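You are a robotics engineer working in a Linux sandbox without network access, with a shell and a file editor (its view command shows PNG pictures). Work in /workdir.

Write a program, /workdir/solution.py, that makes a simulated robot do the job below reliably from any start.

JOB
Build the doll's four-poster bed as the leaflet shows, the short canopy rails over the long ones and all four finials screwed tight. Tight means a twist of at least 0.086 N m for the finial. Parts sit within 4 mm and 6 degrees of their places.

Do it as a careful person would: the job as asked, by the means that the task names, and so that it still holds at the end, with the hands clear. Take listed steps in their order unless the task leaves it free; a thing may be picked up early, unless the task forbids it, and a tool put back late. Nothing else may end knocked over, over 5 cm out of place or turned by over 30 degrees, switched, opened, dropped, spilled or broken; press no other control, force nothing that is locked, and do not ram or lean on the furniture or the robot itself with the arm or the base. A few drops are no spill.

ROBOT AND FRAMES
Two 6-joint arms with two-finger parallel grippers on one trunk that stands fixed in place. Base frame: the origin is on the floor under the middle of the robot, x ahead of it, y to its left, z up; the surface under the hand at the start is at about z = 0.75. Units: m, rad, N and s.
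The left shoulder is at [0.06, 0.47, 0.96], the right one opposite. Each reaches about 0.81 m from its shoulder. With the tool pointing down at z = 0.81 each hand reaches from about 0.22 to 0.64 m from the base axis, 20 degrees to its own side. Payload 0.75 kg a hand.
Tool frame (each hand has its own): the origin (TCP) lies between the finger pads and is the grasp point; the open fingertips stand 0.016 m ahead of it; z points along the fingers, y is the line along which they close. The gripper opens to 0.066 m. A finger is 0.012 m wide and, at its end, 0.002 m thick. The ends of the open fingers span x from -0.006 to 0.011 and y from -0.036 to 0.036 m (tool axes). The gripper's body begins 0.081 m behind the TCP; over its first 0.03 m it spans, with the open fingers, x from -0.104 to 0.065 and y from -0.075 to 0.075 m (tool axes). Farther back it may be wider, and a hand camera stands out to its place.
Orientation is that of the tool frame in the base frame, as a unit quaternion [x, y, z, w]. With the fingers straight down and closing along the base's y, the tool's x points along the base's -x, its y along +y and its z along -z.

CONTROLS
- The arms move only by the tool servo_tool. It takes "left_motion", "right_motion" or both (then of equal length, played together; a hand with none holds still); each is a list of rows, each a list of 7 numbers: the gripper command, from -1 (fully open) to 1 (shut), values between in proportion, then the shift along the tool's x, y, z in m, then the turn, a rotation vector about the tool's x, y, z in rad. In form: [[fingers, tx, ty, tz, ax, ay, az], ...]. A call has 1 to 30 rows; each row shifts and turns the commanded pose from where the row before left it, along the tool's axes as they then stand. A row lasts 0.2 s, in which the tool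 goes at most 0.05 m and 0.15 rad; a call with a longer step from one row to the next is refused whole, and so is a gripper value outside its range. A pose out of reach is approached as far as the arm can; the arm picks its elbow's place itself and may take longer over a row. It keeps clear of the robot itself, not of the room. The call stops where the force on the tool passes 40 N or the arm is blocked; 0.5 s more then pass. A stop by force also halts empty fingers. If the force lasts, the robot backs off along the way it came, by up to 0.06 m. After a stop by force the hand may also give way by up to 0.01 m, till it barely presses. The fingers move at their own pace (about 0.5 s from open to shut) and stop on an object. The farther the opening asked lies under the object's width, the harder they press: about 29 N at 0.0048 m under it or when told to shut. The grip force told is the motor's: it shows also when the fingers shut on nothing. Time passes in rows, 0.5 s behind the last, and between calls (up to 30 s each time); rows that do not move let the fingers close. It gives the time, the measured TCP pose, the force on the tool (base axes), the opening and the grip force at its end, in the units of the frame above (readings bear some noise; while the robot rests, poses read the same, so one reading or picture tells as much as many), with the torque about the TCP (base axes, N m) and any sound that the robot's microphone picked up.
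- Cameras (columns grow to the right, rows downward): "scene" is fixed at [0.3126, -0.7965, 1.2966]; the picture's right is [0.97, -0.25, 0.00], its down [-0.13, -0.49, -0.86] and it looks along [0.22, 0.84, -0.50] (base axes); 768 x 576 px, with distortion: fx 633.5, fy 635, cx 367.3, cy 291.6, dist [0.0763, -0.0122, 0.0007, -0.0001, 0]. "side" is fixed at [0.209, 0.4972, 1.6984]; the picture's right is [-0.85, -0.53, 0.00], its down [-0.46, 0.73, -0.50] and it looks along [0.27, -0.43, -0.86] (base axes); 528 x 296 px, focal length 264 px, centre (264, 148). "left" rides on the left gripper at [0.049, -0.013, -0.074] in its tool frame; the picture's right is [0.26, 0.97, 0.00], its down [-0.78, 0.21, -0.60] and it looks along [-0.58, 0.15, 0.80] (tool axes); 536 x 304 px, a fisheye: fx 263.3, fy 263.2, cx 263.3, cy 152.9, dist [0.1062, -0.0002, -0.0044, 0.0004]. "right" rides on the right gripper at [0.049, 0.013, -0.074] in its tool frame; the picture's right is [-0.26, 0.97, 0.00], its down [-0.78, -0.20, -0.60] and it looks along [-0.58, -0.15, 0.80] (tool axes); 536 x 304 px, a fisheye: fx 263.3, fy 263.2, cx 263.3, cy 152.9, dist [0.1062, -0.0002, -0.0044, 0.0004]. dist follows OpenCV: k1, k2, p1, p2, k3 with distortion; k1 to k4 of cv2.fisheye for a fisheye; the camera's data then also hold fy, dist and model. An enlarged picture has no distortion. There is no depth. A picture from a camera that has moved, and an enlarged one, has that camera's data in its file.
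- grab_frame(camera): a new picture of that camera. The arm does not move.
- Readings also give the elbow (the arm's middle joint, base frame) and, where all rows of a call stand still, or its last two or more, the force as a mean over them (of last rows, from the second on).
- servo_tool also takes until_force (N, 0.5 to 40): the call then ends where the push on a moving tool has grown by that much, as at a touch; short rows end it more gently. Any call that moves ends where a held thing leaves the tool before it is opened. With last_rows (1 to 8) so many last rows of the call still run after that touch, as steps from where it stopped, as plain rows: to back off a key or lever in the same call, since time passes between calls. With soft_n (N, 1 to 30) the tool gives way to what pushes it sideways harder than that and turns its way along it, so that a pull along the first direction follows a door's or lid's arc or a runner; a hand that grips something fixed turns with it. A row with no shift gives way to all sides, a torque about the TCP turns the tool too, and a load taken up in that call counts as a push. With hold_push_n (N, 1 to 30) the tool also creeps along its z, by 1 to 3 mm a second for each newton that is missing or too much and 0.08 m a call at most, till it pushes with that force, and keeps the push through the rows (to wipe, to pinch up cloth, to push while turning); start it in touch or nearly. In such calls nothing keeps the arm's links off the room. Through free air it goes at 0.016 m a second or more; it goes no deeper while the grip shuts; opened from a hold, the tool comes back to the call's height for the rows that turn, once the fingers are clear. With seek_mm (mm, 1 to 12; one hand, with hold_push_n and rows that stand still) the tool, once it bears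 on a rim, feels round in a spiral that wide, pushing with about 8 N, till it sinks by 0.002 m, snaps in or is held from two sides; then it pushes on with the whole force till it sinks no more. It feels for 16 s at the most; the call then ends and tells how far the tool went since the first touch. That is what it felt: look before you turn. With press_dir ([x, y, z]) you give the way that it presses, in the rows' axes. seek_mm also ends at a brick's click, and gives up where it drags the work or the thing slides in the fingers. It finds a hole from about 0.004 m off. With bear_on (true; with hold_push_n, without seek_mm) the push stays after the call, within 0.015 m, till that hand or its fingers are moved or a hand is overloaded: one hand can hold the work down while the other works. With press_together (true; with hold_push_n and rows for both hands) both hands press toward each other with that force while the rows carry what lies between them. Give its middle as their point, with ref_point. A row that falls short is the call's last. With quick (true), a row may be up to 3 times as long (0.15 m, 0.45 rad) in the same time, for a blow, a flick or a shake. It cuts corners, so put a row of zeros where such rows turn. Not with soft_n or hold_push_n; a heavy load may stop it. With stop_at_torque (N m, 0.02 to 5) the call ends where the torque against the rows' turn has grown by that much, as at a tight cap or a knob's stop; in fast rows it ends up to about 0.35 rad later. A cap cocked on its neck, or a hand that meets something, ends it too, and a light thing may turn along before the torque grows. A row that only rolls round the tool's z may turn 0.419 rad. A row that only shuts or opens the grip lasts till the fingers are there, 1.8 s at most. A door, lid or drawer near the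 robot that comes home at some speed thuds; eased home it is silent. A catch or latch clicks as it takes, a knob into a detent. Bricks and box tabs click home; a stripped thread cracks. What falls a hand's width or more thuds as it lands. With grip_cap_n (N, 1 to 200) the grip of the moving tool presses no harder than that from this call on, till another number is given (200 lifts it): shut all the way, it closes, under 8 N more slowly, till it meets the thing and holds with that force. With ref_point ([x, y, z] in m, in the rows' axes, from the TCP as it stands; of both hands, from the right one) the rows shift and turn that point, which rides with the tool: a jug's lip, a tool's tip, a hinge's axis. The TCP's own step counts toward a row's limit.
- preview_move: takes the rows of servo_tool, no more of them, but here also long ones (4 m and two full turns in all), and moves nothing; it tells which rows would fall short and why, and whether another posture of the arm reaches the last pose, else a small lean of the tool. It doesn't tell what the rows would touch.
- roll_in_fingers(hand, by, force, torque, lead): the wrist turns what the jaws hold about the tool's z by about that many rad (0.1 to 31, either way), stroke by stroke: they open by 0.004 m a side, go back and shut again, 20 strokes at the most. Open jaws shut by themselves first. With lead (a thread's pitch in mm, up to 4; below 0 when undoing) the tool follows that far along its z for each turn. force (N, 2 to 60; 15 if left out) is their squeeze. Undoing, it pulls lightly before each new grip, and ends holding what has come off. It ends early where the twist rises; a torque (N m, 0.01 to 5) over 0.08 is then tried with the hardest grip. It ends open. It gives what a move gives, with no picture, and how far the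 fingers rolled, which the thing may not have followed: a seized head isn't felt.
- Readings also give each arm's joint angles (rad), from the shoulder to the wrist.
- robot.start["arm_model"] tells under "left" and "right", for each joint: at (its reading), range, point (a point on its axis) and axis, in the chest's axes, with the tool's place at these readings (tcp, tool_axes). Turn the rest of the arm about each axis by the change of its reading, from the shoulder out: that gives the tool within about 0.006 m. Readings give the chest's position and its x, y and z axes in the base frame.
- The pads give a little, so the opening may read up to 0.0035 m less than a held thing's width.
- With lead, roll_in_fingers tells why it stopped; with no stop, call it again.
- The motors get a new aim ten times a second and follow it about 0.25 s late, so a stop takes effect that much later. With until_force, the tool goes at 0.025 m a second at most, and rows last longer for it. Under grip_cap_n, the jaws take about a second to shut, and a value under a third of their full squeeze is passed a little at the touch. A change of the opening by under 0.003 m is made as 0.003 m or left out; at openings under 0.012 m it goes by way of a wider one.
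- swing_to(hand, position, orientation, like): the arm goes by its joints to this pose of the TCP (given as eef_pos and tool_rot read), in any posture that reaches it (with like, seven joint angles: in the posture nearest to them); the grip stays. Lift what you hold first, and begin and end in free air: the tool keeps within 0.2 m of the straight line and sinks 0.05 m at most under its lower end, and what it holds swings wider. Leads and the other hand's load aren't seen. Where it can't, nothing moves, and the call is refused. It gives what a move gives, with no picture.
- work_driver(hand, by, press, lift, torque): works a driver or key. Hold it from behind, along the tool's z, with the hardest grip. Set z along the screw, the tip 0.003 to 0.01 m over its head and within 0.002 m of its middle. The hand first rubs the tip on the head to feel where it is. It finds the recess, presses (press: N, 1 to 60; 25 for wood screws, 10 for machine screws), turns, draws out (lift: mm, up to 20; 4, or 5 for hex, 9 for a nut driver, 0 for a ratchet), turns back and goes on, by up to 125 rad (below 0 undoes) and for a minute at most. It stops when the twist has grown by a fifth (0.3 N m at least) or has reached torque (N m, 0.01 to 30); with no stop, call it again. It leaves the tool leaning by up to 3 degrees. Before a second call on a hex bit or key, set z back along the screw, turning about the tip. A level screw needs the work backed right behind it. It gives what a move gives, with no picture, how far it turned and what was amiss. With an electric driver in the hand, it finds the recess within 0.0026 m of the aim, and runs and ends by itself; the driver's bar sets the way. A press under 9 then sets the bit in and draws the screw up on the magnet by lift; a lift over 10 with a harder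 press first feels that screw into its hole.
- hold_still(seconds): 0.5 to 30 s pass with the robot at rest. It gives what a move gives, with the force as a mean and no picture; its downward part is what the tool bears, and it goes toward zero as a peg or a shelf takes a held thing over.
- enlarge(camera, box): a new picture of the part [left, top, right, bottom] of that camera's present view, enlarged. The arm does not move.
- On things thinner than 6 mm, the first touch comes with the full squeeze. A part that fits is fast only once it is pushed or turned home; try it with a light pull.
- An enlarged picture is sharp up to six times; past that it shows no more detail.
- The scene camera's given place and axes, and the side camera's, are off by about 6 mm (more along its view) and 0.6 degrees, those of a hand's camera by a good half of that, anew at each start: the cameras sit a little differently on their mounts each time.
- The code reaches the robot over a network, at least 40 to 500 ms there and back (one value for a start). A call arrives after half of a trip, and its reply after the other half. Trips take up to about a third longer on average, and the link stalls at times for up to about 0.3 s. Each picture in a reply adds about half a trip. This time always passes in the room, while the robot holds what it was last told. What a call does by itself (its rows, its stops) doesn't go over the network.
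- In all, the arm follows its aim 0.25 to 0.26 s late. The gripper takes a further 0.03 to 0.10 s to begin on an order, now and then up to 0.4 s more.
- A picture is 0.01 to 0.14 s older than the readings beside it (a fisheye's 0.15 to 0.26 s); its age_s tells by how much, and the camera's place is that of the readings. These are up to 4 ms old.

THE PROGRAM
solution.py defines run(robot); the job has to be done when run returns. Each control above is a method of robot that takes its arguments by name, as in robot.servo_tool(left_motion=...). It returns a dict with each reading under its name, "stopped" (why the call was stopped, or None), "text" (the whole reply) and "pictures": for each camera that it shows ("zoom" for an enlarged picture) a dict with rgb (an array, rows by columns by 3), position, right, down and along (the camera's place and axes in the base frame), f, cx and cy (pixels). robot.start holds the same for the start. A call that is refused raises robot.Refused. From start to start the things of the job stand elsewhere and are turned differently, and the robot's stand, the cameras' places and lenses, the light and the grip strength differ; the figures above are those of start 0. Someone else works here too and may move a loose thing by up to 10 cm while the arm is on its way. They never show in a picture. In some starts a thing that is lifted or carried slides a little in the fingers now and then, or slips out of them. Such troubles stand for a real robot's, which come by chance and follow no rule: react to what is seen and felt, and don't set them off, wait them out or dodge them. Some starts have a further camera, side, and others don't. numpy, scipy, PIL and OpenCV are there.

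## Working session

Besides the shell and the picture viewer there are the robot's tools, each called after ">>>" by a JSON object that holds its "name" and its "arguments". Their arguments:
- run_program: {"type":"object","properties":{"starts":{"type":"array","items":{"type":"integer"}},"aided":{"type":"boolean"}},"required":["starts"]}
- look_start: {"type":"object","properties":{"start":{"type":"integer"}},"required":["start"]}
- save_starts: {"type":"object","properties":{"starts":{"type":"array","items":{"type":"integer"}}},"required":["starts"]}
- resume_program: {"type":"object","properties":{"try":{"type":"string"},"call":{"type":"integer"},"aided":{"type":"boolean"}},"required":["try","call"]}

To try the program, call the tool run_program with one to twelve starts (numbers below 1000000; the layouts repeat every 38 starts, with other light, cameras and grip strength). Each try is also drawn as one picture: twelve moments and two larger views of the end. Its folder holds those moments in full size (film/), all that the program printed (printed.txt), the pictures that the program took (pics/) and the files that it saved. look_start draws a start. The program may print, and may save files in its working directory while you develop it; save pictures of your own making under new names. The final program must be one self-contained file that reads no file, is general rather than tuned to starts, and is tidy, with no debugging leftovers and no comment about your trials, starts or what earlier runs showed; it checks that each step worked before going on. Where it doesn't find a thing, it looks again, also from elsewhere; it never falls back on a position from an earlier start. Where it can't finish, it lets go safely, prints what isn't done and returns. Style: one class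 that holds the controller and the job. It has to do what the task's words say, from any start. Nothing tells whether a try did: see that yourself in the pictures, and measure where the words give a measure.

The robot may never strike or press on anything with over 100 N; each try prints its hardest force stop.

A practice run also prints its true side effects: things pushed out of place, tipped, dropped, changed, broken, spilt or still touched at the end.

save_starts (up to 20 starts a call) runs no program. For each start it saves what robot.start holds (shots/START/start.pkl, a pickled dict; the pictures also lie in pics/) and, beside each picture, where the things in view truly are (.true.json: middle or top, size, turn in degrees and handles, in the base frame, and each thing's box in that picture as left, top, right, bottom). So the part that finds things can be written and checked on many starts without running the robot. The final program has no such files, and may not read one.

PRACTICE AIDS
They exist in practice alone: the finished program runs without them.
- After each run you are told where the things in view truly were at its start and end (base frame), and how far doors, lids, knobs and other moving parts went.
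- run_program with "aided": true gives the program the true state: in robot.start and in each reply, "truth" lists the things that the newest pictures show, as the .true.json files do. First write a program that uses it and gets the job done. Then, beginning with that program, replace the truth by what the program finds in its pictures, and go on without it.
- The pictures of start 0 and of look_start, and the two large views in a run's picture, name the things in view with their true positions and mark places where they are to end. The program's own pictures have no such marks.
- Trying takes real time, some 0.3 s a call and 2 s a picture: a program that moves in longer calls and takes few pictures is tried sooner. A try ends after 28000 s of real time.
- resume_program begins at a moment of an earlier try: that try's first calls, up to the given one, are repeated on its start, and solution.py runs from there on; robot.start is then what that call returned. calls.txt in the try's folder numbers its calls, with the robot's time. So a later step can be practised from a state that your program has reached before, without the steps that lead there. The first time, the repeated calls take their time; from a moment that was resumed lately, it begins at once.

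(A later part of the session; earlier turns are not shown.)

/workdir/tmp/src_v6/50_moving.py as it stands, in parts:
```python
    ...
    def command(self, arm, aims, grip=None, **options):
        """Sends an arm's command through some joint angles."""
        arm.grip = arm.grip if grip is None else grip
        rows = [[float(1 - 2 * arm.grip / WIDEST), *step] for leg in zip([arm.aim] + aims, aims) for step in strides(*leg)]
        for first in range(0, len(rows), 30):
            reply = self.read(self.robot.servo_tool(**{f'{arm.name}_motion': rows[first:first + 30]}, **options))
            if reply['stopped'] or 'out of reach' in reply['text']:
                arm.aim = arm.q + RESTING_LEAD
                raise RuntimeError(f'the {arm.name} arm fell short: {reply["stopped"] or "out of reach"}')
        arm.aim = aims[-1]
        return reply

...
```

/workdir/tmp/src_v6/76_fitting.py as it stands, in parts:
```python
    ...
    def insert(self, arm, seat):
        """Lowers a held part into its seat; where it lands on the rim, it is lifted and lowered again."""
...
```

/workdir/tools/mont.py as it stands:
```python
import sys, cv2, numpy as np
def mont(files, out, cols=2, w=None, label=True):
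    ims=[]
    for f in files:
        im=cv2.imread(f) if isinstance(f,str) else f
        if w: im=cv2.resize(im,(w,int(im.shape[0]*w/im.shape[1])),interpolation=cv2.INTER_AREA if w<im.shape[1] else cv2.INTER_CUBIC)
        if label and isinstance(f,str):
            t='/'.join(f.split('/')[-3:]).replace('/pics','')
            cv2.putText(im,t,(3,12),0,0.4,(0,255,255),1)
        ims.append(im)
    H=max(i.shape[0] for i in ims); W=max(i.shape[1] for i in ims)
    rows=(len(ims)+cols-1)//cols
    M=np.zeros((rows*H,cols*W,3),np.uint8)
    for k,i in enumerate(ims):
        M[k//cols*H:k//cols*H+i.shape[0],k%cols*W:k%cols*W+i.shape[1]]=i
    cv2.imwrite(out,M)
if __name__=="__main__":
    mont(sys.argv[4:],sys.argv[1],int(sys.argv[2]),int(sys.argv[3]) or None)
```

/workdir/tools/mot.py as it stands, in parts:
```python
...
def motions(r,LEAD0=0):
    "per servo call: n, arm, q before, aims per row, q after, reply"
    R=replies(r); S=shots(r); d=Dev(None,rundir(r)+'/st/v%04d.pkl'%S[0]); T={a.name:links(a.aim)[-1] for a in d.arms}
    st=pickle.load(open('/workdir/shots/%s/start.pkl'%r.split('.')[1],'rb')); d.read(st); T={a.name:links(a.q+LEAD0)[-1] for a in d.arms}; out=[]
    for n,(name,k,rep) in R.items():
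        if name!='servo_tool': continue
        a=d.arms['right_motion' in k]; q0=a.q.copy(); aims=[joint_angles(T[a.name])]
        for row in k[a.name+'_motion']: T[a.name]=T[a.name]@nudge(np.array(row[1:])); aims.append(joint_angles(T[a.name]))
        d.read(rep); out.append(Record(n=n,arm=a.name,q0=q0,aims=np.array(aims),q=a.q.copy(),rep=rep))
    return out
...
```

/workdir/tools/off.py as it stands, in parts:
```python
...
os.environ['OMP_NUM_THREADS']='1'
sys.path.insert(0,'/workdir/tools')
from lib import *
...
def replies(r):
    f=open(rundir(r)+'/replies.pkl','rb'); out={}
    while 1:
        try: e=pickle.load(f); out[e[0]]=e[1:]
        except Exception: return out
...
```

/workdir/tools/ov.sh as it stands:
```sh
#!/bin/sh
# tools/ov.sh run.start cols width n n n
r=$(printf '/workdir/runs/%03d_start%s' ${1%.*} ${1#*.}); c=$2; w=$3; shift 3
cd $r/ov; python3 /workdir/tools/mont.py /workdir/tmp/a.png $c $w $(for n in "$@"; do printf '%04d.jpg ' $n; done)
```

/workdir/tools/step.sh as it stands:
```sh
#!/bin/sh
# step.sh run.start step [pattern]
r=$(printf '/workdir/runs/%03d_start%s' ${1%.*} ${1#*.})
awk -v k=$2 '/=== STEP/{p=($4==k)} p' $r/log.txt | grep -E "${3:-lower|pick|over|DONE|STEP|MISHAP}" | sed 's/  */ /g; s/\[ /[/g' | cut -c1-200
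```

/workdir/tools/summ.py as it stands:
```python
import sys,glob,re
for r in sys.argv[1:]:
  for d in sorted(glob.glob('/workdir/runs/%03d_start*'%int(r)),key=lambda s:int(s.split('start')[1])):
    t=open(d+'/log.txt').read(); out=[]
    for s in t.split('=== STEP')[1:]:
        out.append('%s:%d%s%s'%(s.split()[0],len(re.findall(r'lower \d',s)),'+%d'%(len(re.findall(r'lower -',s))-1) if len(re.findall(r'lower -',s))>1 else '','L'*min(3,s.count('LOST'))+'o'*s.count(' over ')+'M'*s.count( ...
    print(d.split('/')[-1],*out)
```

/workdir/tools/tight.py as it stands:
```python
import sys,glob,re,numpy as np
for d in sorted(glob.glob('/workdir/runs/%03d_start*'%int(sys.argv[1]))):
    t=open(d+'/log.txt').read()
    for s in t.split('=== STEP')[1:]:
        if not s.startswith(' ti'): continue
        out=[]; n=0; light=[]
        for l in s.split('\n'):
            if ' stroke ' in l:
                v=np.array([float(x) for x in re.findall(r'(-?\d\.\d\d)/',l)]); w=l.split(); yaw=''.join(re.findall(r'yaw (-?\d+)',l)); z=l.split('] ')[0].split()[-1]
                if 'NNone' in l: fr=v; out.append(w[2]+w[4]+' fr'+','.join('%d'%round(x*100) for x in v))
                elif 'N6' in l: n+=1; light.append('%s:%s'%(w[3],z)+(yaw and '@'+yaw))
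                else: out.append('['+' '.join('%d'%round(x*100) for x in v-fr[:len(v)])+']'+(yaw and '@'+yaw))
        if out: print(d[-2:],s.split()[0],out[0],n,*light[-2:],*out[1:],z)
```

>>> {"name": "run_program", "arguments": {"starts": [82,83,84,85,86,87], "aided": true}}

```text
start 82: the program ran to its end; ended at 3122 s after 1424 calls; force stops 0; side effects: none; picture: runs/031_start82/film.png
truly, at the start (base frame, m): doll bed frame middle [0.512, -0.042, 0.78], turned -93.0 degrees; bed slat middle [0.329, 0.27, 0.771], turned -94.0 degrees; bed slat middle [0.387, 0.266, 0.771], turned -94.0 degrees; bed slat middle [0.445, 0.262, 0.771], turned -94.0 degrees; bed slat middle [0.503, 0.257, 0.771], turned -94.0 degrees; doll bed headboard middle [0.455, -0.297, 0.811], turned -89.0 degrees; doll bed footboard middle [0.456, -0.387, 0.793], turned -89.0 degrees; bedpost middle [0.59, -0.257, 0.853], turned -89.0 degrees; bedpost middle [0.59, -0.313, 0.853], turned -89.0 degrees; bedpost middle [0.591, -0.369, 0.853], turned -89.0 degrees; bedpost middle [0.592, -0.425, 0.853], turned -89.0 degrees; long canopy rail middle [0.317, -0.05, 0.77], turned -90.0 degrees; short canopy rail middle [0.558, 0.253, 0.77], turned -94.0 degrees; long canopy rail middle [0.369, -0.05, 0.77], turned -90.0 degrees; short canopy rail middle [0.612, 0.249, 0.77], turned -94.0 degrees; finial middle [0.289, -0.248, 0.76], turned 154.0 degrees
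truly, at the end (base frame, m): doll bed frame middle [0.509, -0.042, 0.78], turned -95.0 degrees; bed slat middle [0.511, -0.013, 0.805], turned 175.0 degrees; bed slat middle [0.516, 0.044, 0.805], turned -5.0 degrees; bed slat middle [0.501, -0.129, 0.805], turned 175.0 degrees; bed slat middle [0.506, -0.071, 0.805], turned 175.0 degrees; doll bed headboard middle [0.52, 0.092, 0.845], turned 85.0 degrees; doll bed footboard middle [0.497, -0.177, 0.827], turned -95.0 degrees; bedpost middle [0.44, 0.099, 0.887], turned -8.0 degrees; bedpost middle [0.417, -0.17, 0.887], turned -97.0 degrees; bedpost middle [0.577, -0.184, 0.887], turned -98.0 degrees; bedpost middle [0.6, 0.086, 0.887], turned -98.0 degrees; long canopy rail middle [0.588, -0.048, 0.962], turned -95.0 degrees; short canopy rail middle [0.52, 0.093, 0.97], turned -5.0 degrees; long canopy rail middle [0.429, -0.036, 0.962], turned -95.0 degrees; short canopy rail middle [0.498, -0.177, 0.97], turned 175.0 degrees; finial middle [0.417, -0.17, 0.987], turned -121.0 degrees
Setback while trying to fit a slat: the slat does not sit in its place
Setback while trying to fit a finial: the finial is not where it was

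start 83: the program ran to its end; ended at 2284 s after 1214 calls; force stops 0; side effects: none; picture: runs/031_start83/film.png
truly, at the start (base frame, m): doll bed frame middle [0.502, 0.06, 0.78], turned -92.0 degrees; bed slat middle [0.325, 0.378, 0.771], turned -96.0 degrees; bed slat middle [0.383, 0.372, 0.771], turned -96.0 degrees; bed slat middle [0.441, 0.366, 0.771], turned -96.0 degrees; bed slat middle [0.498, 0.36, 0.771], turned -96.0 degrees; doll bed headboard middle [0.45, -0.21, 0.811], turned -90.0 degrees; doll bed footboard middle [0.45, -0.3, 0.793], turned -90.0 degrees; bedpost middle [0.585, -0.171, 0.853], turned -90.0 degrees; bedpost middle [0.585, -0.227, 0.853], turned -90.0 degrees; bedpost middle [0.585, -0.283, 0.853], turned -90.0 degrees; bedpost middle [0.585, -0.339, 0.853], turned -90.0 degrees; long canopy rail middle [0.309, 0.056, 0.77], turned -87.0 degrees; short canopy rail middle [0.554, 0.354, 0.77], turned -96.0 degrees; long canopy rail middle [0.361, 0.059, 0.77], turned -87.0 degrees; short canopy rail middle [0.608, 0.349, 0.77], turned -96.0 degrees; finial middle [0.346, -0.153, 0.768], turned -16.0 degrees
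truly, at the end (base frame, m): doll bed frame middle [0.504, 0.066, 0.78], turned -94.0 degrees; bed slat middle [0.502, 0.036, 0.805], turned 176.0 degrees; bed slat middle [0.507, 0.094, 0.805], turned -4.0 degrees; bed slat middle [0.51, 0.152, 0.805], turned -4.0 degrees; bed slat middle [0.498, -0.022, 0.805], turned -4.0 degrees; doll bed headboard middle [0.513, 0.2, 0.845], turned 86.0 degrees; doll bed footboard middle [0.496, -0.069, 0.827], turned -94.0 degrees; bedpost middle [0.416, -0.064, 0.887], turned -6.0 degrees; bedpost middle [0.576, -0.074, 0.887], turned -96.0 degrees; bedpost middle [0.593, 0.195, 0.887], turned 174.0 degrees; bedpost middle [0.433, 0.205, 0.887], turned -95.0 degrees; long canopy rail middle [0.425, 0.071, 0.962], turned -94.0 degrees; short canopy rail middle [0.513, 0.2, 0.97], turned -4.0 degrees; long canopy rail middle [0.584, 0.061, 0.962], turned -94.0 degrees; short canopy rail middle [0.496, -0.069, 0.97], turned 176.0 degrees; finial middle [0.593, 0.195, 0.987], turned 119.0 degrees

start 84: the program ran to its end; ended at 2621 s after 1322 calls; force stops 0; side effects: none; picture: runs/031_start84/film.png
truly, at the start (base frame, m): doll bed frame middle [0.525, 0.116, 0.78], turned -90.0 degrees; bed slat middle [0.323, 0.42, 0.771], turned -94.0 degrees; bed slat middle [0.381, 0.417, 0.771], turned -94.0 degrees; bed slat middle [0.439, 0.413, 0.771], turned -94.0 degrees; bed slat middle [0.497, 0.409, 0.771], turned -94.0 degrees; doll bed headboard middle [0.45, -0.16, 0.811], turned -90.0 degrees; doll bed footboard middle [0.45, -0.25, 0.793], turned -90.0 degrees; bedpost middle [0.585, -0.121, 0.853], turned -90.0 degrees; bedpost middle [0.585, -0.177, 0.853], turned -90.0 degrees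; bedpost middle [0.585, -0.233, 0.853], turned -90.0 degrees; bedpost middle [0.585, -0.289, 0.853], turned -90.0 degrees; long canopy rail middle [0.311, 0.1, 0.77], turned -92.0 degrees; short canopy rail middle [0.553, 0.406, 0.77], turned -94.0 degrees; long canopy rail middle [0.363, 0.098, 0.77], turned -92.0 degrees; short canopy rail middle [0.607, 0.402, 0.77], turned -94.0 degrees; finial middle [0.422, -0.059, 0.76], turned 98.0 degrees
truly, at the end (base frame, m): doll bed frame middle [0.533, 0.105, 0.78], turned -95.0 degrees; bed slat middle [0.525, 0.019, 0.805], turned 175.0 degrees; bed slat middle [0.531, 0.076, 0.805], turned -5.0 degrees; bed slat middle [0.541, 0.192, 0.805], turned -5.0 degrees; bed slat middle [0.536, 0.134, 0.805], turned -5.0 degrees; doll bed headboard middle [0.545, 0.24, 0.845], turned 85.0 degrees; doll bed footboard middle [0.521, -0.029, 0.827], turned -95.0 degrees; bedpost middle [0.625, 0.232, 0.887], turned 173.0 degrees; bedpost middle [0.6, -0.037, 0.887], turned -8.0 degrees; bedpost middle [0.441, -0.022, 0.887], turned -98.0 degrees; bedpost middle [0.466, 0.247, 0.887], turned -8.0 degrees; long canopy rail middle [0.613, 0.099, 0.962], turned -96.0 degrees; short canopy rail middle [0.545, 0.239, 0.97], turned -5.0 degrees; long canopy rail middle [0.453, 0.112, 0.962], turned -95.0 degrees; short canopy rail middle [0.52, -0.03, 0.97], turned -5.0 degrees; finial middle [0.466, 0.247, 0.987], turned -127.0 degrees
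Setback while trying to tighten a finial: the left arm fell short: stopped in row 21 (left hand): the held thing left the tool; the commanded pose is now the measured one

start 85: the program ran to its end; ended at 2327 s after 1154 calls; force stops 0; side effects: none; picture: runs/031_start85/film.png
truly, at the start (base frame, m): doll bed frame middle [0.476, 0.005, 0.78], turned 81.0 degrees; bed slat middle [0.271, 0.295, 0.771], turned -90.0 degrees; bed slat middle [0.329, 0.295, 0.771], turned -90.0 degrees; bed slat middle [0.387, 0.295, 0.771], turned -90.0 degrees; bed slat middle [0.445, 0.295, 0.771], turned -90.0 degrees; doll bed headboard middle [0.406, -0.261, 0.811], turned -88.0 degrees; doll bed footboard middle [0.409, -0.351, 0.793], turned -88.0 degrees; bedpost middle [0.539, -0.218, 0.853], turned -88.0 degrees; bedpost middle [0.541, -0.274, 0.853], turned -88.0 degrees; bedpost middle [0.543, -0.33, 0.853], turned -88.0 degrees; bedpost middle [0.545, -0.386, 0.853], turned -88.0 degrees; long canopy rail middle [0.267, 0.0, 0.77], turned -90.0 degrees; short canopy rail middle [0.501, 0.295, 0.77], turned -90.0 degrees; long canopy rail middle [0.319, 0.0, 0.77], turned -90.0 degrees; short canopy rail middle [0.555, 0.295, 0.77], turned -90.0 degrees; finial middle [0.311, -0.17, 0.76], turned 83.0 degrees
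truly, at the end (base frame, m): doll bed frame middle [0.478, 0.003, 0.78], turned 78.0 degrees; bed slat middle [0.472, -0.026, 0.805], turned 168.0 degrees; bed slat middle [0.497, 0.087, 0.805], turned -12.0 degrees; bed slat middle [0.484, 0.031, 0.805], turned -13.0 degrees; bed slat middle [0.46, -0.083, 0.805], turned -12.0 degrees; doll bed headboard middle [0.507, 0.134, 0.845], turned 78.0 degrees; doll bed footboard middle [0.449, -0.129, 0.827], turned -102.0 degrees; bedpost middle [0.527, -0.146, 0.887], turned -14.0 degrees; bedpost middle [0.371, -0.112, 0.887], turned -105.0 degrees; bedpost middle [0.429, 0.151, 0.887], turned -104.0 degrees; bedpost middle [0.585, 0.117, 0.887], turned 74.0 degrees; long canopy rail middle [0.556, -0.014, 0.962], turned -102.0 degrees; short canopy rail middle [0.45, -0.129, 0.97], turned 168.0 degrees; long canopy rail middle [0.4, 0.019, 0.962], turned -102.0 degrees; short canopy rail middle [0.507, 0.134, 0.97], turned -13.0 degrees; finial middle [0.371, -0.112, 0.987], turned -100.0 degrees
Setback while trying to tighten a finial: the left arm fell short: stopped in row 5 (left hand): the held thing left the tool; the commanded pose is now the measured one

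start 86: the program ran to its end; ended at 2956 s after 1582 calls; force stops 0; side effects: none; picture: runs/031_start86/film.png
truly, at the start (base frame, m): doll bed frame middle [0.534, -0.035, 0.78], turned -82.0 degrees; bed slat middle [0.323, 0.26, 0.771], turned -91.0 degrees; bed slat middle [0.381, 0.259, 0.771], turned -91.0 degrees; bed slat middle [0.439, 0.259, 0.771], turned -91.0 degrees; bed slat middle [0.497, 0.258, 0.771], turned -91.0 degrees; doll bed headboard middle [0.45, -0.31, 0.811], turned -90.0 degrees; doll bed footboard middle [0.45, -0.4, 0.793], turned -90.0 degrees; bedpost middle [0.585, -0.271, 0.853], turned -90.0 degrees; bedpost middle [0.585, -0.327, 0.853], turned -90.0 degrees; bedpost middle [0.585, -0.383, 0.853], turned -90.0 degrees; bedpost middle [0.585, -0.439, 0.853], turned -90.0 degrees; long canopy rail middle [0.315, -0.045, 0.77], turned -93.0 degrees; short canopy rail middle [0.553, 0.258, 0.77], turned -91.0 degrees; long canopy rail middle [0.367, -0.048, 0.77], turned -93.0 degrees; short canopy rail middle [0.607, 0.257, 0.77], turned -91.0 degrees; finial middle [0.319, -0.223, 0.76], turned 114.0 degrees
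truly, at the end (base frame, m): doll bed frame middle [0.533, -0.036, 0.78], turned -82.0 degrees; bed slat middle [0.521, 0.052, 0.808], turned -172.0 degrees; bed slat middle [0.529, -0.008, 0.805], turned -172.0 degrees; bed slat middle [0.545, -0.122, 0.805], turned 8.0 degrees; bed slat middle [0.537, -0.065, 0.805], turned -172.0 degrees; doll bed headboard middle [0.515, 0.098, 0.845], turned 98.0 degrees; doll bed footboard middle [0.551, -0.17, 0.827], turned 98.0 degrees; bedpost middle [0.63, -0.159, 0.887], turned -86.0 degrees; bedpost middle [0.471, -0.181, 0.887], turned 6.0 degrees; bedpost middle [0.436, 0.087, 0.887], turned -176.0 degrees; bedpost middle [0.594, 0.108, 0.887], turned 5.0 degrees; long canopy rail middle [0.454, -0.047, 0.962], turned -82.0 degrees; short canopy rail middle [0.551, -0.17, 0.97], turned -172.0 degrees; long canopy rail middle [0.613, -0.026, 0.962], turned -83.0 degrees; short canopy rail middle [0.516, 0.098, 0.97], turned 8.0 degrees; finial middle [0.471, -0.181, 0.987], turned -78.0 degrees
Setback while trying to fit a footboard: the footboard has slid in the fingers
Setback while trying to fit a post: the post has slid in the fingers
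Setback while trying to fit a post: the post has slid in the fingers
Setback while trying to tighten a finial: the right arm fell short: stopped in row 15 (right hand): the held thing left the tool; the commanded pose is now the measured one

start 87: the program ran to its end; ended at 2735 s after 1255 calls; force stops 0; side effects: none; picture: runs/031_start87/film.png
truly, at the start (base frame, m): doll bed frame middle [0.522, -0.056, 0.78], turned -95.0 degrees; bed slat middle [0.321, 0.245, 0.771], turned -90.0 degrees; bed slat middle [0.379, 0.245, 0.771], turned -90.0 degrees; bed slat middle [0.437, 0.245, 0.771], turned -90.0 degrees; bed slat middle [0.495, 0.245, 0.771], turned -90.0 degrees; doll bed headboard middle [0.444, -0.308, 0.811], turned -90.0 degrees; doll bed footboard middle [0.444, -0.398, 0.793], turned -90.0 degrees; bedpost middle [0.579, -0.268, 0.853], turned -90.0 degrees; bedpost middle [0.579, -0.324, 0.853], turned -90.0 degrees; bedpost middle [0.579, -0.38, 0.853], turned -90.0 degrees; bedpost middle [0.58, -0.436, 0.853], turned -90.0 degrees; long canopy rail middle [0.308, -0.052, 0.77], turned -89.0 degrees; short canopy rail middle [0.551, 0.245, 0.77], turned -90.0 degrees; long canopy rail middle [0.36, -0.052, 0.77], turned -89.0 degrees; short canopy rail middle [0.605, 0.245, 0.77], turned -90.0 degrees; finial middle [0.352, -0.249, 0.768], turned -73.0 degrees
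truly, at the end (base frame, m): doll bed frame middle [0.524, -0.057, 0.78], turned -96.0 degrees; bed slat middle [0.527, -0.029, 0.805], turned 174.0 degrees; bed slat middle [0.533, 0.029, 0.805], turned 174.0 degrees; bed slat middle [0.516, -0.144, 0.805], turned 174.0 degrees; bed slat middle [0.522, -0.086, 0.805], turned 174.0 degrees; doll bed headboard middle [0.538, 0.077, 0.845], turned 84.0 degrees; doll bed footboard middle [0.511, -0.192, 0.827], turned -95.0 degrees; bedpost middle [0.591, -0.2, 0.887], turned -9.0 degrees; bedpost middle [0.431, -0.184, 0.887], turned -96.0 degrees; bedpost middle [0.458, 0.085, 0.887], turned -99.0 degrees; bedpost middle [0.617, 0.069, 0.887], turned -98.0 degrees; long canopy rail middle [0.604, -0.065, 0.962], turned -96.0 degrees; short canopy rail middle [0.511, -0.192, 0.97], turned 174.0 degrees; long canopy rail middle [0.445, -0.049, 0.962], turned -96.0 degrees; short canopy rail middle [0.537, 0.078, 0.97], turned -6.0 degrees; finial middle [0.617, 0.069, 0.987], turned 132.0 degrees
Setback while trying to fit a finial: the right arm fell short: out of reach
```

```bash
cd /workdir; python3 tools/summ.py 31; for k in 0 1 2 3; do tools/step.sh 31.86 $k; done; grep -E "(trk|LOST) slat" runs/031_start86/log.txt | awk -F'[# ]' '$2>150' | awk '{print $1,$2,$4,$5}' | tr '\n' ';' | cut -c1-3000
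```

```text
031_start82 fi:0 fi26:0 0:2+1M re:0L 0:1 1:1 2:1o 3:1o 4:2o 5:3 6:1 7:1 8:1 9:3 10:6+7 11:3 12:1 13:1o 14:0+1 15:0LM re:0LLL fi28:0 15:0+2 16:0+1 17:0+1 ti26:0 ti27:0 ti28:0 ti29:0 ch:0
031_start83 fi:0 fi26:0 0:2 1:2 2:2 3:1 4:1o 5:1 6:1o 7:1 8:1 9:5 10:1 11:1 12:2 13:1o 14:0+1 15:0+1 16:0+1 17:0+1 ti26:0 ti27:0L ti28:0 ti29:0 ch:0
031_start84 fi:0 fi26:0 0:1 1:1 2:4+6LLL 3:1 4:4o 5:3 6:1o 7:2o 8:2 9:2 10:1 11:1 12:1 13:2 14:0+1 15:0+1 16:0+1 17:0+1 ti26:0M re:0 ti27:0 ti28:0 ti29:0 ti26:0L ch:0
031_start85 fi:0 fi26:0 0:1 1:1 2:1 3:1 4:1o 5:3 6:1o 7:2L 8:1 9:1 10:1 11:1 12:1 13:1o 14:0+1 15:0+2 16:0+1 17:0+1 ti26:0 ti27:0L ti28:0M re:0 ti29:0 ti28:0 ch:0L
031_start86 fi:0 fi26:0 0:1 1:1 2:1o 3:2o 4:2o 5:2M re:0L 5:2 6:4M re:0L 6:1M re:0LLL 6:2Lo 7:6 8:1 9:1 10:6+7 11:1 12:1+1 13:1o 14:0+1 15:0+1 16:0+1 17:0+1 ti26:0 ti27:0 ti28:0LLL ti29:0M re:0LL ti29:0 ch:0LL
031_start87 fi:0 fi26:0 0:2 1:2 2:1o 3:2o 4:3o 5:1 6:1 7:3 8:1 9:2 10:1+1 11:1 12:1 13:1o 14:0M re:0 14:0+1 15:0+1 16:0+1 17:0+1 ti26:0 ti27:0 ti28:0 ti29:0 ch:0
#86 === STEP 0 task02 fit a slat cpu 29 21:48:20
#86 pick left 14 (4,0,10 t40 w26)
#106 lower 1 [0.9 0. 12. 0.7 0. 12. ] -> [-0.5 -0.6 0.2 -1. -0.6 0.3] sd [0.9 1.9 2. ] aside [0.]
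#110 lower -3 [-0.5 -0.6 0.2 -1. -0.6 0.3] -> [0.4 0.4 0.2 0.1 0.4 -0.2] sd [0.9 1.8 1.9] aside [0.]
#117 DONE [-0.7 0.1 -0.1 -12.3 0.9 3.3]
#117 === STEP 1 task03 fit a slat cpu 36 21:49:10
#117 pick left 15 (34,0,10 t40 w26)
#136 lower 1 [-1.3 -0.1 9.4 -1.3 -0.1 9.9] -> [0.2 0.1 0.4 0.3 0.1 0.6] sd [1.2 1.8 2. ] aside [0.]
#141 lower -3 [0.2 0.1 0.4 0.3 0.1 0.6] -> [0.1 0.3 0.2 0.2 0.3 0. ] sd [1.1 1.6 1.9] aside [0.]
#148 DONE [-0.5 -0. 0. -11.5 0.1 3.5]
#148 === STEP 2 task04 fit a slat cpu 40 21:49:49
#148 pick left 17 (-74,0,15 t40 w26)
#156 over right (31,0,12 t10 w26) [513.3 -61.4 890.4]
#181 lower 1 [-0. -0.4 11.3 -0. -0.4 12. ] -> [0.1 -0.4 0.2 0. -0.4 -0. ] sd [0.9 1.4 2.1] aside [0.]
#186 lower -3 [0.1 -0.4 0.2 0. -0.4 -0. ] -> [0.1 0.3 -0.1 0.1 0.3 -0.5] sd [1. 1.3 2. ] aside [0.]
#193 DONE [-0.5 -0.3 0.2 18.3 2. -0.2]
#193 === STEP 3 task05 fit a slat cpu 47 21:50:48
#193 pick left 16 (-74,0,15 t40 w26)
#200 over right (48,0,12 t20 w26) [488.3 -97.8 891.7]
#226 lower 1 [0.1 -0.9 9.8 0.3 -0.9 9.1] -> [0.6 -0.4 4.9 -0.2 -0.5 2.2] sd [1.3 2.4 1.4] aside [0.]
#232 lower 1 [1.3 -0.8 7. 0.8 -0.8 6.1] -> [-0.1 0.3 1.6 0.6 0.3 1.4] sd [1.2 2.5 1.3] aside [-0.2 0.1 -0. 0.1 0.1 -0. ]
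#236 lower -3 [-0.1 0.3 1.6 0.6 0.3 1.4] -> [-0.1 0.5 -0.6 0.3 0.5 -0.5] sd [1.3 2.5 1.3] aside [0.]
#242 DONE [-0.2 -0.2 -0. -10.5 -0.4 -3.4]
#151 trk 17 q0.97;#156 trk 17 q0.99;#159 trk 17 q0.97;#169 trk 17 q0.96;#175 trk 17 q0.92;#181 trk 17 q0.91;#186 trk 17 q0.86;#193 trk 17 q0.99;#195 trk 16 q0.97;#200 trk 16 q0.99;#205 trk 16 q0.98;#213 trk 16 q0.92;#217 trk 16 q0.98;#221 trk 16 q0.81;#226 trk 16 q0.89;#232 trk 16 q0.86;#236 trk 16 q0.78;#242 trk 16 q0.86;#340 trk 14 q0.89;#340 trk 15 q0.93;#340 trk 16 q0.97;#340 trk 17 q0.97;#441 trk 14 q0.82;#441 trk 15 q0.73;#441 trk 16 q0.92;#441 trk 17 q0.90;#479 LOST 14 q0.09;#479 trk 15 q0.91;#479 trk 16 q0.84;#479 trk 17 q0.94;#487 LOST 14 q0.11;#489 LOST 14 q0.07;#491 trk 14 q0.74;#1420 LOST 14 q0.07;#1420 trk 15 q0.77;#1420 trk 16 q0.69;#1420 trk 17 q0.73;#1422 trk 14 q0.84;#1574 LOST 14 q0.23;#1574 trk 15 q0.77;#1574 trk 16 q0.76;#1574 trk 17 q0.71;#1576 trk 14 q0.79;
```

```bash
cd /workdir && python3 tools/tight.py 31 | cut -c1-260
```

```text
82 ti26 rt0 fr-1,0,2,2 7 45:224.6@132 39:224.@-111 rt0 fr3,4,0,1 [-2 17 21]@-120 [6 11 18 4]@-122 224.
82 ti27 lt55 fr18,16,1,12 26 14:224. 10:224. lt55 fr20,22,4,17 [15 5 -2 16] [13 6 12 9] 224.
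82 ti28 lt0 fr0,5,3,3 7 45:224.4 29:224.1 lt0 fr3,1,-1,0 [8 30] [-2 19 16 10] 224.
82 ti29 rt45 fr15,16,17,8 16 20:223.9 10:223.9 rt45 fr16,13,14,-6 [5 25] [8 23] 223.9
83 ti26 lt0 fr4,4,-2,3 7 45:224.1 15:224. lt0 fr0,1,-2,2 [4 2 5 0] [2 6 13 14] [26] 224.
83 ti27 rt0 fr-3,-1,2,2 7 45:224.5 34:224. rt0 fr1,5,4,1 [15 16 13 5] [6 15 10 10] 224.
83 ti28 rt45 fr10,10,0,6 27 13:224. 11:224.1 rt45 fr16,9,-1,6 [21] [16 13 9 18] 224.
83 ti29 lt35 fr14,12,8,3 22 18:224.1@126 14:224.1@126 lt35 fr12,8,9,1 [6 24]@121 [7 26]@119 224.1
84 ti27 rt55 fr12,6,12,11 36 10:224. 10:224.1 rt55 fr14,3,11,9 [24] [19] 224.
84 ti28 rt45 fr17,19,16,10 16 21:224.2 18:224.2 rt45 fr17,16,14,11 [20] [21] 224.2
84 ti29 lt0 fr0,-1,0,4 7 45:224.3@82 23:224.@-83 lt0 fr2,6,0,1 [2 2 17 24]@-125 [21]@-126 224.
84 ti26 lt45 fr22,16,12,1 2 18:224.1 15:224.1 lt45 fr18,15,16,2 [11 17 9 2] [4 20] 224.
85 ti26 rt25 fr17,12,10,3 17 20:224.2 17:224. rt25 fr16,13,12,2 [24] [3 14 -6 8] 224.1
85 ti27 lt0 fr-1,2,1,2 7 45:224.3 22:224. lt0 fr1,0,2,2 [5 9 4 22] [37] 224.
85 ti29 rt0 fr2,4,2,0 7 45:224.6@115 36:224.@-77 rt0 fr-1,3,-1,-1 [20 22]@-99 [10 20]@-100 224.
85 ti28 lt45 fr14,14,9,-2 2 17:224. 11:224.1 lt45 fr11,9,7,-2 [25] [25] 224.2
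86 ti26 rt0 fr4,-1,2,0 7 46:224.6@117 39:224.@-66 rt0 fr4,2,6,1 [0 18]@-72 [6 15 18]@-79 224.
86 ti27 lt45 fr19,13,7,8 26 15:224. 10:224.1 lt45 fr19,11,3,7 [15 15 5 17] [15 17 7 16] 224.
86 ti28 lt0 fr5,2,0,1 7 45:224. 11:224. lt0 fr2,-1,1,-4 [1 8 4 8] [5 7 5 7] [2 6 3 11] [18 20 6 26] [23] 224.
86 ti29 rt45 fr20,16,4,4 23 14:224.1 13:224.2 rt45 fr20,11,2,12 [3 25] [9 16 17 -1] 224.3
87 ti26 rt0 fr4,1,3,2 7 45:224.4 27:224. rt0 fr2,2,1,-1 [1 6 2 5] [3 13 20] [14 -2 28] 224.
87 ti27 lt55 fr13,7,3,9 27 12:224.@-97 11:224.@-171 lt55 fr11,9,5,9 [6 -2 2 17]@143 [4 13 15 10]@131 223.9
87 ti28 lt25 fr14,6,12,4 15 22:224.1 12:224. lt25 fr12,9,12,4 [5 15 19] [15 4 17 17] 224.
87 ti29 rt45 fr13,9,12,5 17 19:223.8 10:223.9 rt45 fr14,15,11,0 [12 5 20] [20] 223.9
```

```bash
cd /workdir && awk -F'[# ]' '$2>=375 && $2<=520' runs/031_start86/log.txt | grep -E "slat 14|STEP|MISHAP|lower|pick|over|clasp|TEXT|post 2[2-5] .*(h[2-9])" | sed 's/  */ /g' | cut -c1-200; grep -E "slat 14" runs/031_start86/log.txt | tail -5; grep -E "^#[0-9]+ 1[4-7] slat" runs/031_start86/log.txt; tools/ov.sh 31.86 3 520 479 491 1422
```

```text
#379 lower 8 [-0.1 -1.6 18. 0.1 -1.6 18. ] -> [ 0.2 -0.2 8.2 0.3 -0.2 8.5] sd [1. 1.1 1.6] aside [ 0.1 -0.1 -0. -0. -0.1 -0. ]
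#384 lower -3 [ 0.2 -0.2 8.2 0.3 -0.2 8.5] -> [ 0.4 0.6 -0.5 0.2 0.6 -0.5] sd [1.1 1.2 1.7] aside [0.]
#391 === STEP 6 task10 fit a post cpu 81 21:55:40
#391 pick right 25 (0,0,158 t80 w18)
#398 clasp right opening 13.8 of 18.0
#406 trk post 25 q0.83 l405:115/0.83 h2 [ 0.3 -1.7 -1.2 6.4 10.6 -19.7] 0.79 0.83
#413 trk post 25 q0.88 l412:137/0.88 h2 [ 0.7 -1.4 0.8 -8.8 -5.7 2.3] 0.85 0.88
#413 lower 12 [ 0.7 0.4 20.8] -> [ 1.8 0.8 16.9] sd [2.1 3.9 5.2] aside [0.]
#418 lower 12 [ 2.4 -1.9 16.9] -> [-0.3 0.4 16. ] sd [1.4 3.6 4.8] aside [-0.5 -0.2 -0. ]
#423 trk post 25 q0.88 l422:143/0.88 h2 [ 0.4 -1.6 0.3 -8. -0. 3. ] 0.86 0.88
#423 lower 12 [-1.1 1. 24.7] -> [-1.1 0. 16.3] sd [2. 4.4 5.8] aside [-0.4 -0.3 -0. ]
#428 trk post 25 q0.94 l427:141/0.94 h2 [ 1.6 -4.2 0.7 -59.7 -23.4 10.1] 0.08 0.94
#430 lower 12 [-0.6 1.3 26.2] -> [ 4.6 -8.3 16.8] sd [1.2 3.2 5. ] aside [ 0. -0.3 -0. ]
#431 MISHAP RuntimeError('the post has slid in the fingers') install/install/insert
#431 === STEP re task11 recover cpu 92 21:57:10
#441 trk slat 14 q0.82 l441:129/0.82 h1 [ 0. -0. -0. 1.6 0.8 -0.4]
#457 === STEP 6 task12 fit a post cpu 96 21:58:03
#462 trk post 25 q0.80 l461:110/0.80 h5 [ 2. -2.5 -0.4 23.8 -2.2 74.9] 0.75 0.80 0.78 0.78 0.80
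#468 trk post 25 q0.85 l468:190/0.85 h2 [ 0.9 -2.7 1.5 -2.4 -1.7 -2.5] 0.72 0.85
#468 lower 12 [-2.5 3.1 45.3] -> [-3.4 -0.9 38. ] sd [2.3 4.1 3.9] aside [0.]
#469 MISHAP RuntimeError('the post has slid in the fingers') install/install/insert
#469 === STEP re task13 recover cpu 100 21:58:41
#475 trk post 25 q0.63 r475:41/0.63 h3 [ -8.2 22.2 -0.6 250.5 97.8 -0.1] 0.63 0.49 0.67
#479 LOST slat 14 q0.09 l479:87/0.09 h3 [0. 0. 0. 0. 0. 0.] 0.09 0.09 0.09
#487 LOST slat 14 q0.11 l487:325/0.11 h3 [0. 0. 0. 0. 0. 0.] 0.11 0.11 0.11
#489 LOST slat 14 q0.07 l489:319/0.07 h3 [0. 0. 0. 0. 0. 0.] 0.07 0.07 0.07
#491 trk slat 14 q0.74 l491:112/0.74 h3 [-0. -0.1 -0.1 -0.3 -0.6 0.9] 0.71 0.74 0.70
#500 === STEP 6 task14 fit a post cpu 106 22:00:15
#500 over left (0,0,100 t65 w17) [562.6 -43.4 906.8]
#505 trk post 25 q0.95 l505:194/0.95 h3 [ 3.4 -6.7 4.2 -65.1 -20. 26.8] 0.16 0.95 0.48
#509 clasp left opening 14.5 of 17.4
#514 trk post 25 q0.75 r513:178/0.74 l514:126/0.77 h5 [ -0.1 0.9 1.5 12.1 -11.6 5.8] 0.75 0.75 0.76 0.75 0.76
#520 trk post 25 q0.83 r520:172/0.83 h3 [ 1.3 1. -0. 8.5 0.2 60.8] 0.70 0.73 0.83
#491    trk slat 14 q0.74 l491:112/0.74 h3 [-0.  -0.1 -0.1 -0.3 -0.6  0.9] 0.71 0.74 0.70
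#1420    LOST slat 14 q0.07 r1420:85/0.07 h3 [0. 0. 0. 0. 0. 0.] 0.07 0.07 0.07
#1422    trk slat 14 q0.84 l1422:112/0.84 h3 [ 0.1 -0.9 -0.5  1.9  1.2 -1.8] 0.16 0.16 0.84
#1574    LOST slat 14 q0.23 r1574:72/0.23 h3 [-0.  0.  0.  0.  0.  0.] 0.23 0.23 0.23
#1576    trk slat 14 q0.79 l1576:59/0.79 h1 [-0.   0.  -0.   0.1 -0.1 -0.2]
#1582 14 slat [543.3  53.  804.5] [   0.2    0.6 -170.6] rel [  -87.8     0.5    49.3    -3.      7.2 -1569.7]
#1582 15 slat [552.8  -5.1 805.2] [   0.     0.5 -170.5] rel [  -29.      0.4    50.1    -4.2     5.5 -1568.1]
#1582 16 slat [ 571.4 -119.5  805.3] [-1.1 -0.1  9.4] rel [  87.     0.3   50.1  -14.1  -14.6 1572.5]
#1582 17 slat [562.  -62.2 804.9] [  -0.1   -0.2 -170.6] rel [   28.9     0.2    49.8     0.8    -2.2 -1569.3]
```

View /workdir/tmp/a.png

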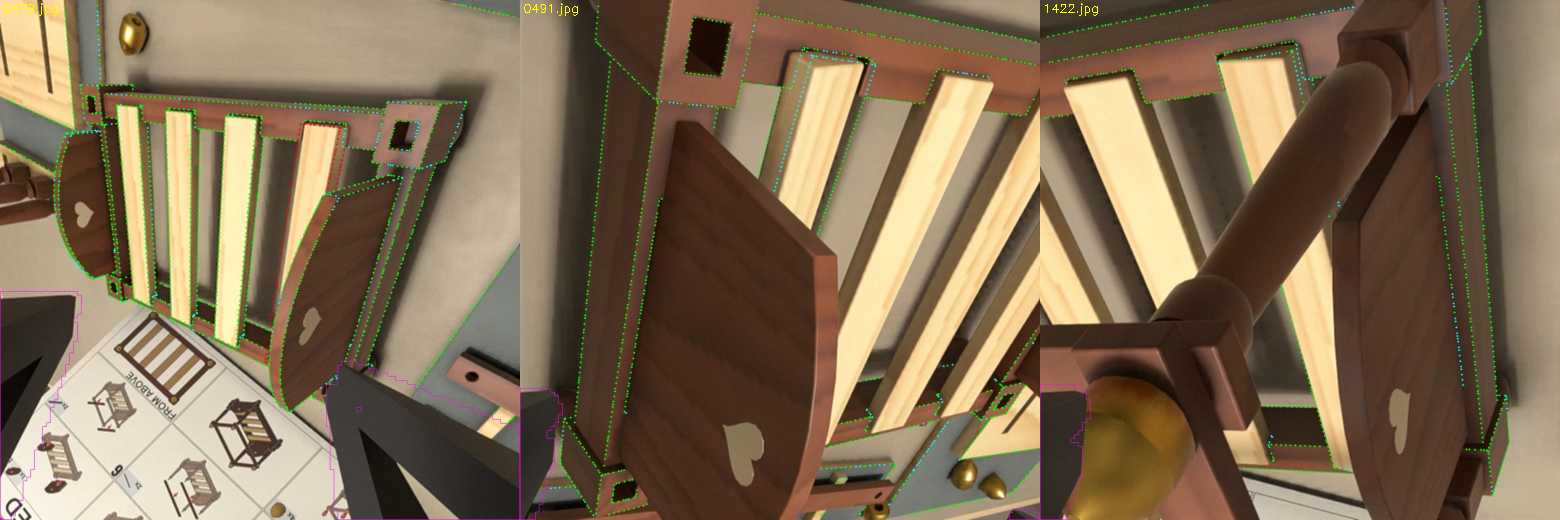

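```bash
cd /workdir && cat > tmp/t6.py <<'E'
import sys; sys.path.insert(0,'/workdir/tools')
from off import *
R=replies('31.86')
for n in range(396,480):
    name,k,r=R[n]
    if name=='servo_tool':
        if 'right_motion' in k: print(n,np.array(r['right_eef_pos'])*1e3,r['right_contact_force'],r['right_opening'],r['right_grip_force'],len(k.get('right_motion',[])))
        elif n>455: print(n,'L',np.array(r['left_eef_pos'])*1e3,r['left_contact_force'])
    elif R[n+1][0]!='enlarge': print(n,*[(t[0][3:],(np.array(t[1])*1e3).astype(int).tolist(),int(t[2]),t[3]) for t in r['truth'] if t[0]=='bedpost' and t[1][1]>-.2 or t[0]=='bed slat' and t[1][1]>.03 or t[0]=='doll bed frame'])
E
python3 tmp/t6.py | sed 's/  */ /g'; tools/ov.sh 31.86 3 480 400 405 429 461 467 475
```

```text
396 [ 546.6 -466.6 911.3] [-9.2, 1.1, 3.1] 0.0294 0.0 2
397 [ 574.7 -453.9 905. ] [-9.5, 0.4, 4.4] 0.0294 0.1 5
398 [ 575.2 -454. 904.6] [-8.3, 1.5, 3.1] 0.0138 33.2 2
399 [ 575.8 -456.1 944.4] [-2.6, 1.1, -8.5] 0.0138 33.0 8
400 ('l bed frame', [536, -38, 780], -82, 0) (' slat', [524, 48, 805], -172, 0)
402 [ 515.6 -356.8 984.6] [-9.6, -4.9, -1.3] 0.0138 32.9 30
403 [616.3 43.8 991. ] [-7.8, -9.0, 4.6] 0.0138 33.3 30
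404 [583.1 108.4 977.4] [-8.5, -11.0, 7.2] 0.0138 33.4 6
406 ('l bed frame', [536, -38, 780], -82, 0) (' slat', [524, 48, 805], -172, 0) ('post', [593, 105, 917], -82, 1)
409 ('l bed frame', [536, -38, 780], -82, 0) (' slat', [524, 48, 805], -172, 0) ('post', [593, 105, 917], -82, 1)
410 [587.1 111.2 969.6] [-7.9, -9.6, 7.9] 0.0138 33.0 4
411 [587.1 110.8 963.7] [5.0, 5.6, 3.1] 0.0138 32.9 6
413 ('l bed frame', [536, -38, 780], -82, 0) (' slat', [524, 48, 805], -172, 0) ('post', [596, 106, 904], -81, 1)
414 [587.4 112.6 977.6] [0.2, -2.1, -4.2] 0.0138 33.8 5
415 [586.9 111.1 964.3] [-5.1, -12.1, 7.4] 0.0138 33.3 4
416 [587.7 112.1 963.4] [-7.5, -9.4, 8.8] 0.0138 33.2 4
418 ('l bed frame', [536, -38, 780], -82, 0) (' slat', [524, 48, 805], -172, 0) ('post', [596, 108, 904], -81, 0)
419 [590.3 112.4 981.5] [-0.9, -1.7, -4.4] 0.0138 33.2 4
420 [588. 112.7 972.7] [6.8, 8.3, -8.0] 0.0138 32.5 5
421 [588. 113.4 963.4] [3.7, 4.8, 3.5] 0.0136 33.2 8
423 ('l bed frame', [536, -38, 780], -82, 0) (' slat', [524, 48, 805], -172, 0) ('post', [595, 109, 904], -81, 0)
424 [589.7 113.3 980.7] [-1.3, -2.3, -3.1] 0.0136 32.7 5
425 [589.9 112.1 974. ] [3.4, 5.2, -6.4] 0.0133 32.7 5
426 [589.2 111.6 963. ] [2.5, 4.5, 3.4] 0.0133 32.9 9
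428 ('l bed frame', [536, -38, 780], -82, 0) (' slat', [524, 48, 805], -172, 0) ('post', [593, 105, 905], -81, 3)
430 ('l bed frame', [536, -38, 780], -82, 0) (' slat', [524, 48, 805], -172, 0) ('post', [593, 104, 905], -81, 3)
431 [589.3 111.9 965.9] [-7.4, -10.0, 8.3] 0.0133 33.2 4
432 [589.4 112. 966.2] [-6.1, -8.8, 7.9] 0.0133 33.5 2
433 [588.4 113.8 998.3] [0.5, -0.5, -3.9] 0.0133 32.4 7
435 [ 425.8 -408.7 1207.3] [7.9, 3.3, 6.3] 0.0133 32.9 30
436 [ 364.1 -408. 1239.3] [2.9, 2.0, -3.5] 0.0133 33.2 6
437 ('l bed frame', [536, -38, 780], -82, 0) (' slat', [524, 48, 805], -172, 0)
439 ('l bed frame', [536, -38, 780], -82, 0) (' slat', [524, 48, 805], -172, 0)
441 ('l bed frame', [536, -38, 780], -82, 0) (' slat', [524, 48, 805], -172, 0)
443 ('l bed frame', [536, -38, 780], -82, 0) (' slat', [524, 48, 805], -172, 0)
445 ('l bed frame', [536, -38, 780], -82, 0) (' slat', [524, 48, 805], -172, 0)
447 ('l bed frame', [536, -38, 780], -82, 0) (' slat', [524, 48, 805], -172, 0)
449 ('l bed frame', [536, -38, 780], -82, 0) (' slat', [524, 48, 805], -172, 0)
451 ('l bed frame', [536, -38, 780], -82, 0) (' slat', [524, 48, 805], -172, 0)
453 ('l bed frame', [536, -38, 780], -82, 0) (' slat', [524, 48, 805], -172, 0)
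455 ('l bed frame', [536, -38, 780], -82, 0) (' slat', [524, 48, 805], -172, 0)
456 L [ 427.9 -107. 838.7] [13.1, -18.0, -5.9]
457 ('l bed frame', [536, -38, 780], -82, 0) (' slat', [524, 48, 805], -172, 0)
458 L [ 365.1 407.7 1240.7] [8.8, -0.5, 8.0]
459 [629.4 24.2 993.5] [-12.3, -11.2, 4.3] 0.0131 32.9 30
460 [583.8 109.6 973.2] [-9.9, -11.3, 6.0] 0.0131 32.8 7
462 ('l bed frame', [536, -38, 780], -82, 0) (' slat', [524, 48, 805], -172, 0) ('post', [592, 105, 916], -80, 1)
463 L [587.9 173.1 884.2] [-14.8, 6.4, 1.7]
465 ('l bed frame', [536, -38, 780], -82, 0) (' slat', [524, 48, 805], -172, 0) ('post', [592, 105, 916], -80, 1)
466 [589.9 111.9 993.4] [-4.0, -10.0, 9.3] 0.0131 32.3 5
467 [588.3 113.4 983.9] [-6.4, -11.1, 12.0] 0.0131 32.4 18
468 ('l bed frame', [536, -38, 780], -82, 0) (' slat', [524, 48, 805], -172, 0) ('post', [593, 108, 925], -83, 2)
469 [ 589.3 111.9 1008.6] [-7.3, -15.7, 15.6] 0.0131 33.1 4
470 [ 589.4 111.8 1008.6] [-6.9, -12.0, 14.4] 0.0131 33.5 2
471 [588.3 106.9 974.7] [-1.3, -4.4, 7.4] 0.0131 33.0 7
472 L [ 364.3 409.5 1240.8] [7.6, -1.4, 8.6]
473 [ 479.3 -360.5 1120.5] [-0.2, 0.2, -8.5] 0.0131 32.7 30
474 [ 367.2 -403.8 1236.6] [2.1, 1.0, -5.6] 0.0131 32.8 10
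475 ('l bed frame', [536, -38, 780], -82, 0) (' slat', [523, 53, 809], -171, 16)
476 L [ 439.5 179.7 1087.3] [-10.0, 6.2, -4.0]
477 ('l bed frame', [536, -38, 780], -82, 0) (' slat', [523, 53, 809], -171, 16)
478 L [ 461. 142.3 1011.8] [2.1, 0.8, 4.8]
479 ('l bed frame', [536, -38, 780], -82, 0) (' slat', [523, 53, 809], -171, 16)[ WARN:0@0.030] global loadsave.cpp:275 findDecoder imread_('0429.jpg'): can't open/read file: check file path/integrity
Traceback (most recent call last):
  File "/workdir/tools/mont.py", line 18, in <module>
    mont(sys.argv[4:],sys.argv[1],int(sys.argv[2]),int(sys.argv[3]) or None)
    ~~~~^^^^^^^^^^^^^^^^^^^^^^^^^^^^^^^^^^^^^^^^^^^^^^^^^^^^^^^^^^^^^^^^^^^^
  File "/workdir/tools/mont.py", line 6, in mont
    if w: im=cv2.resize(im,(w,int(im.shape[0]*w/im.shape[1])),interpolation=cv2.INTER_AREA if w<im.shape[1] else cv2.INTER_CUBIC)
                                  ^^^^^^^^
AttributeError: 'NoneType' object has no attribute 'shape'
```

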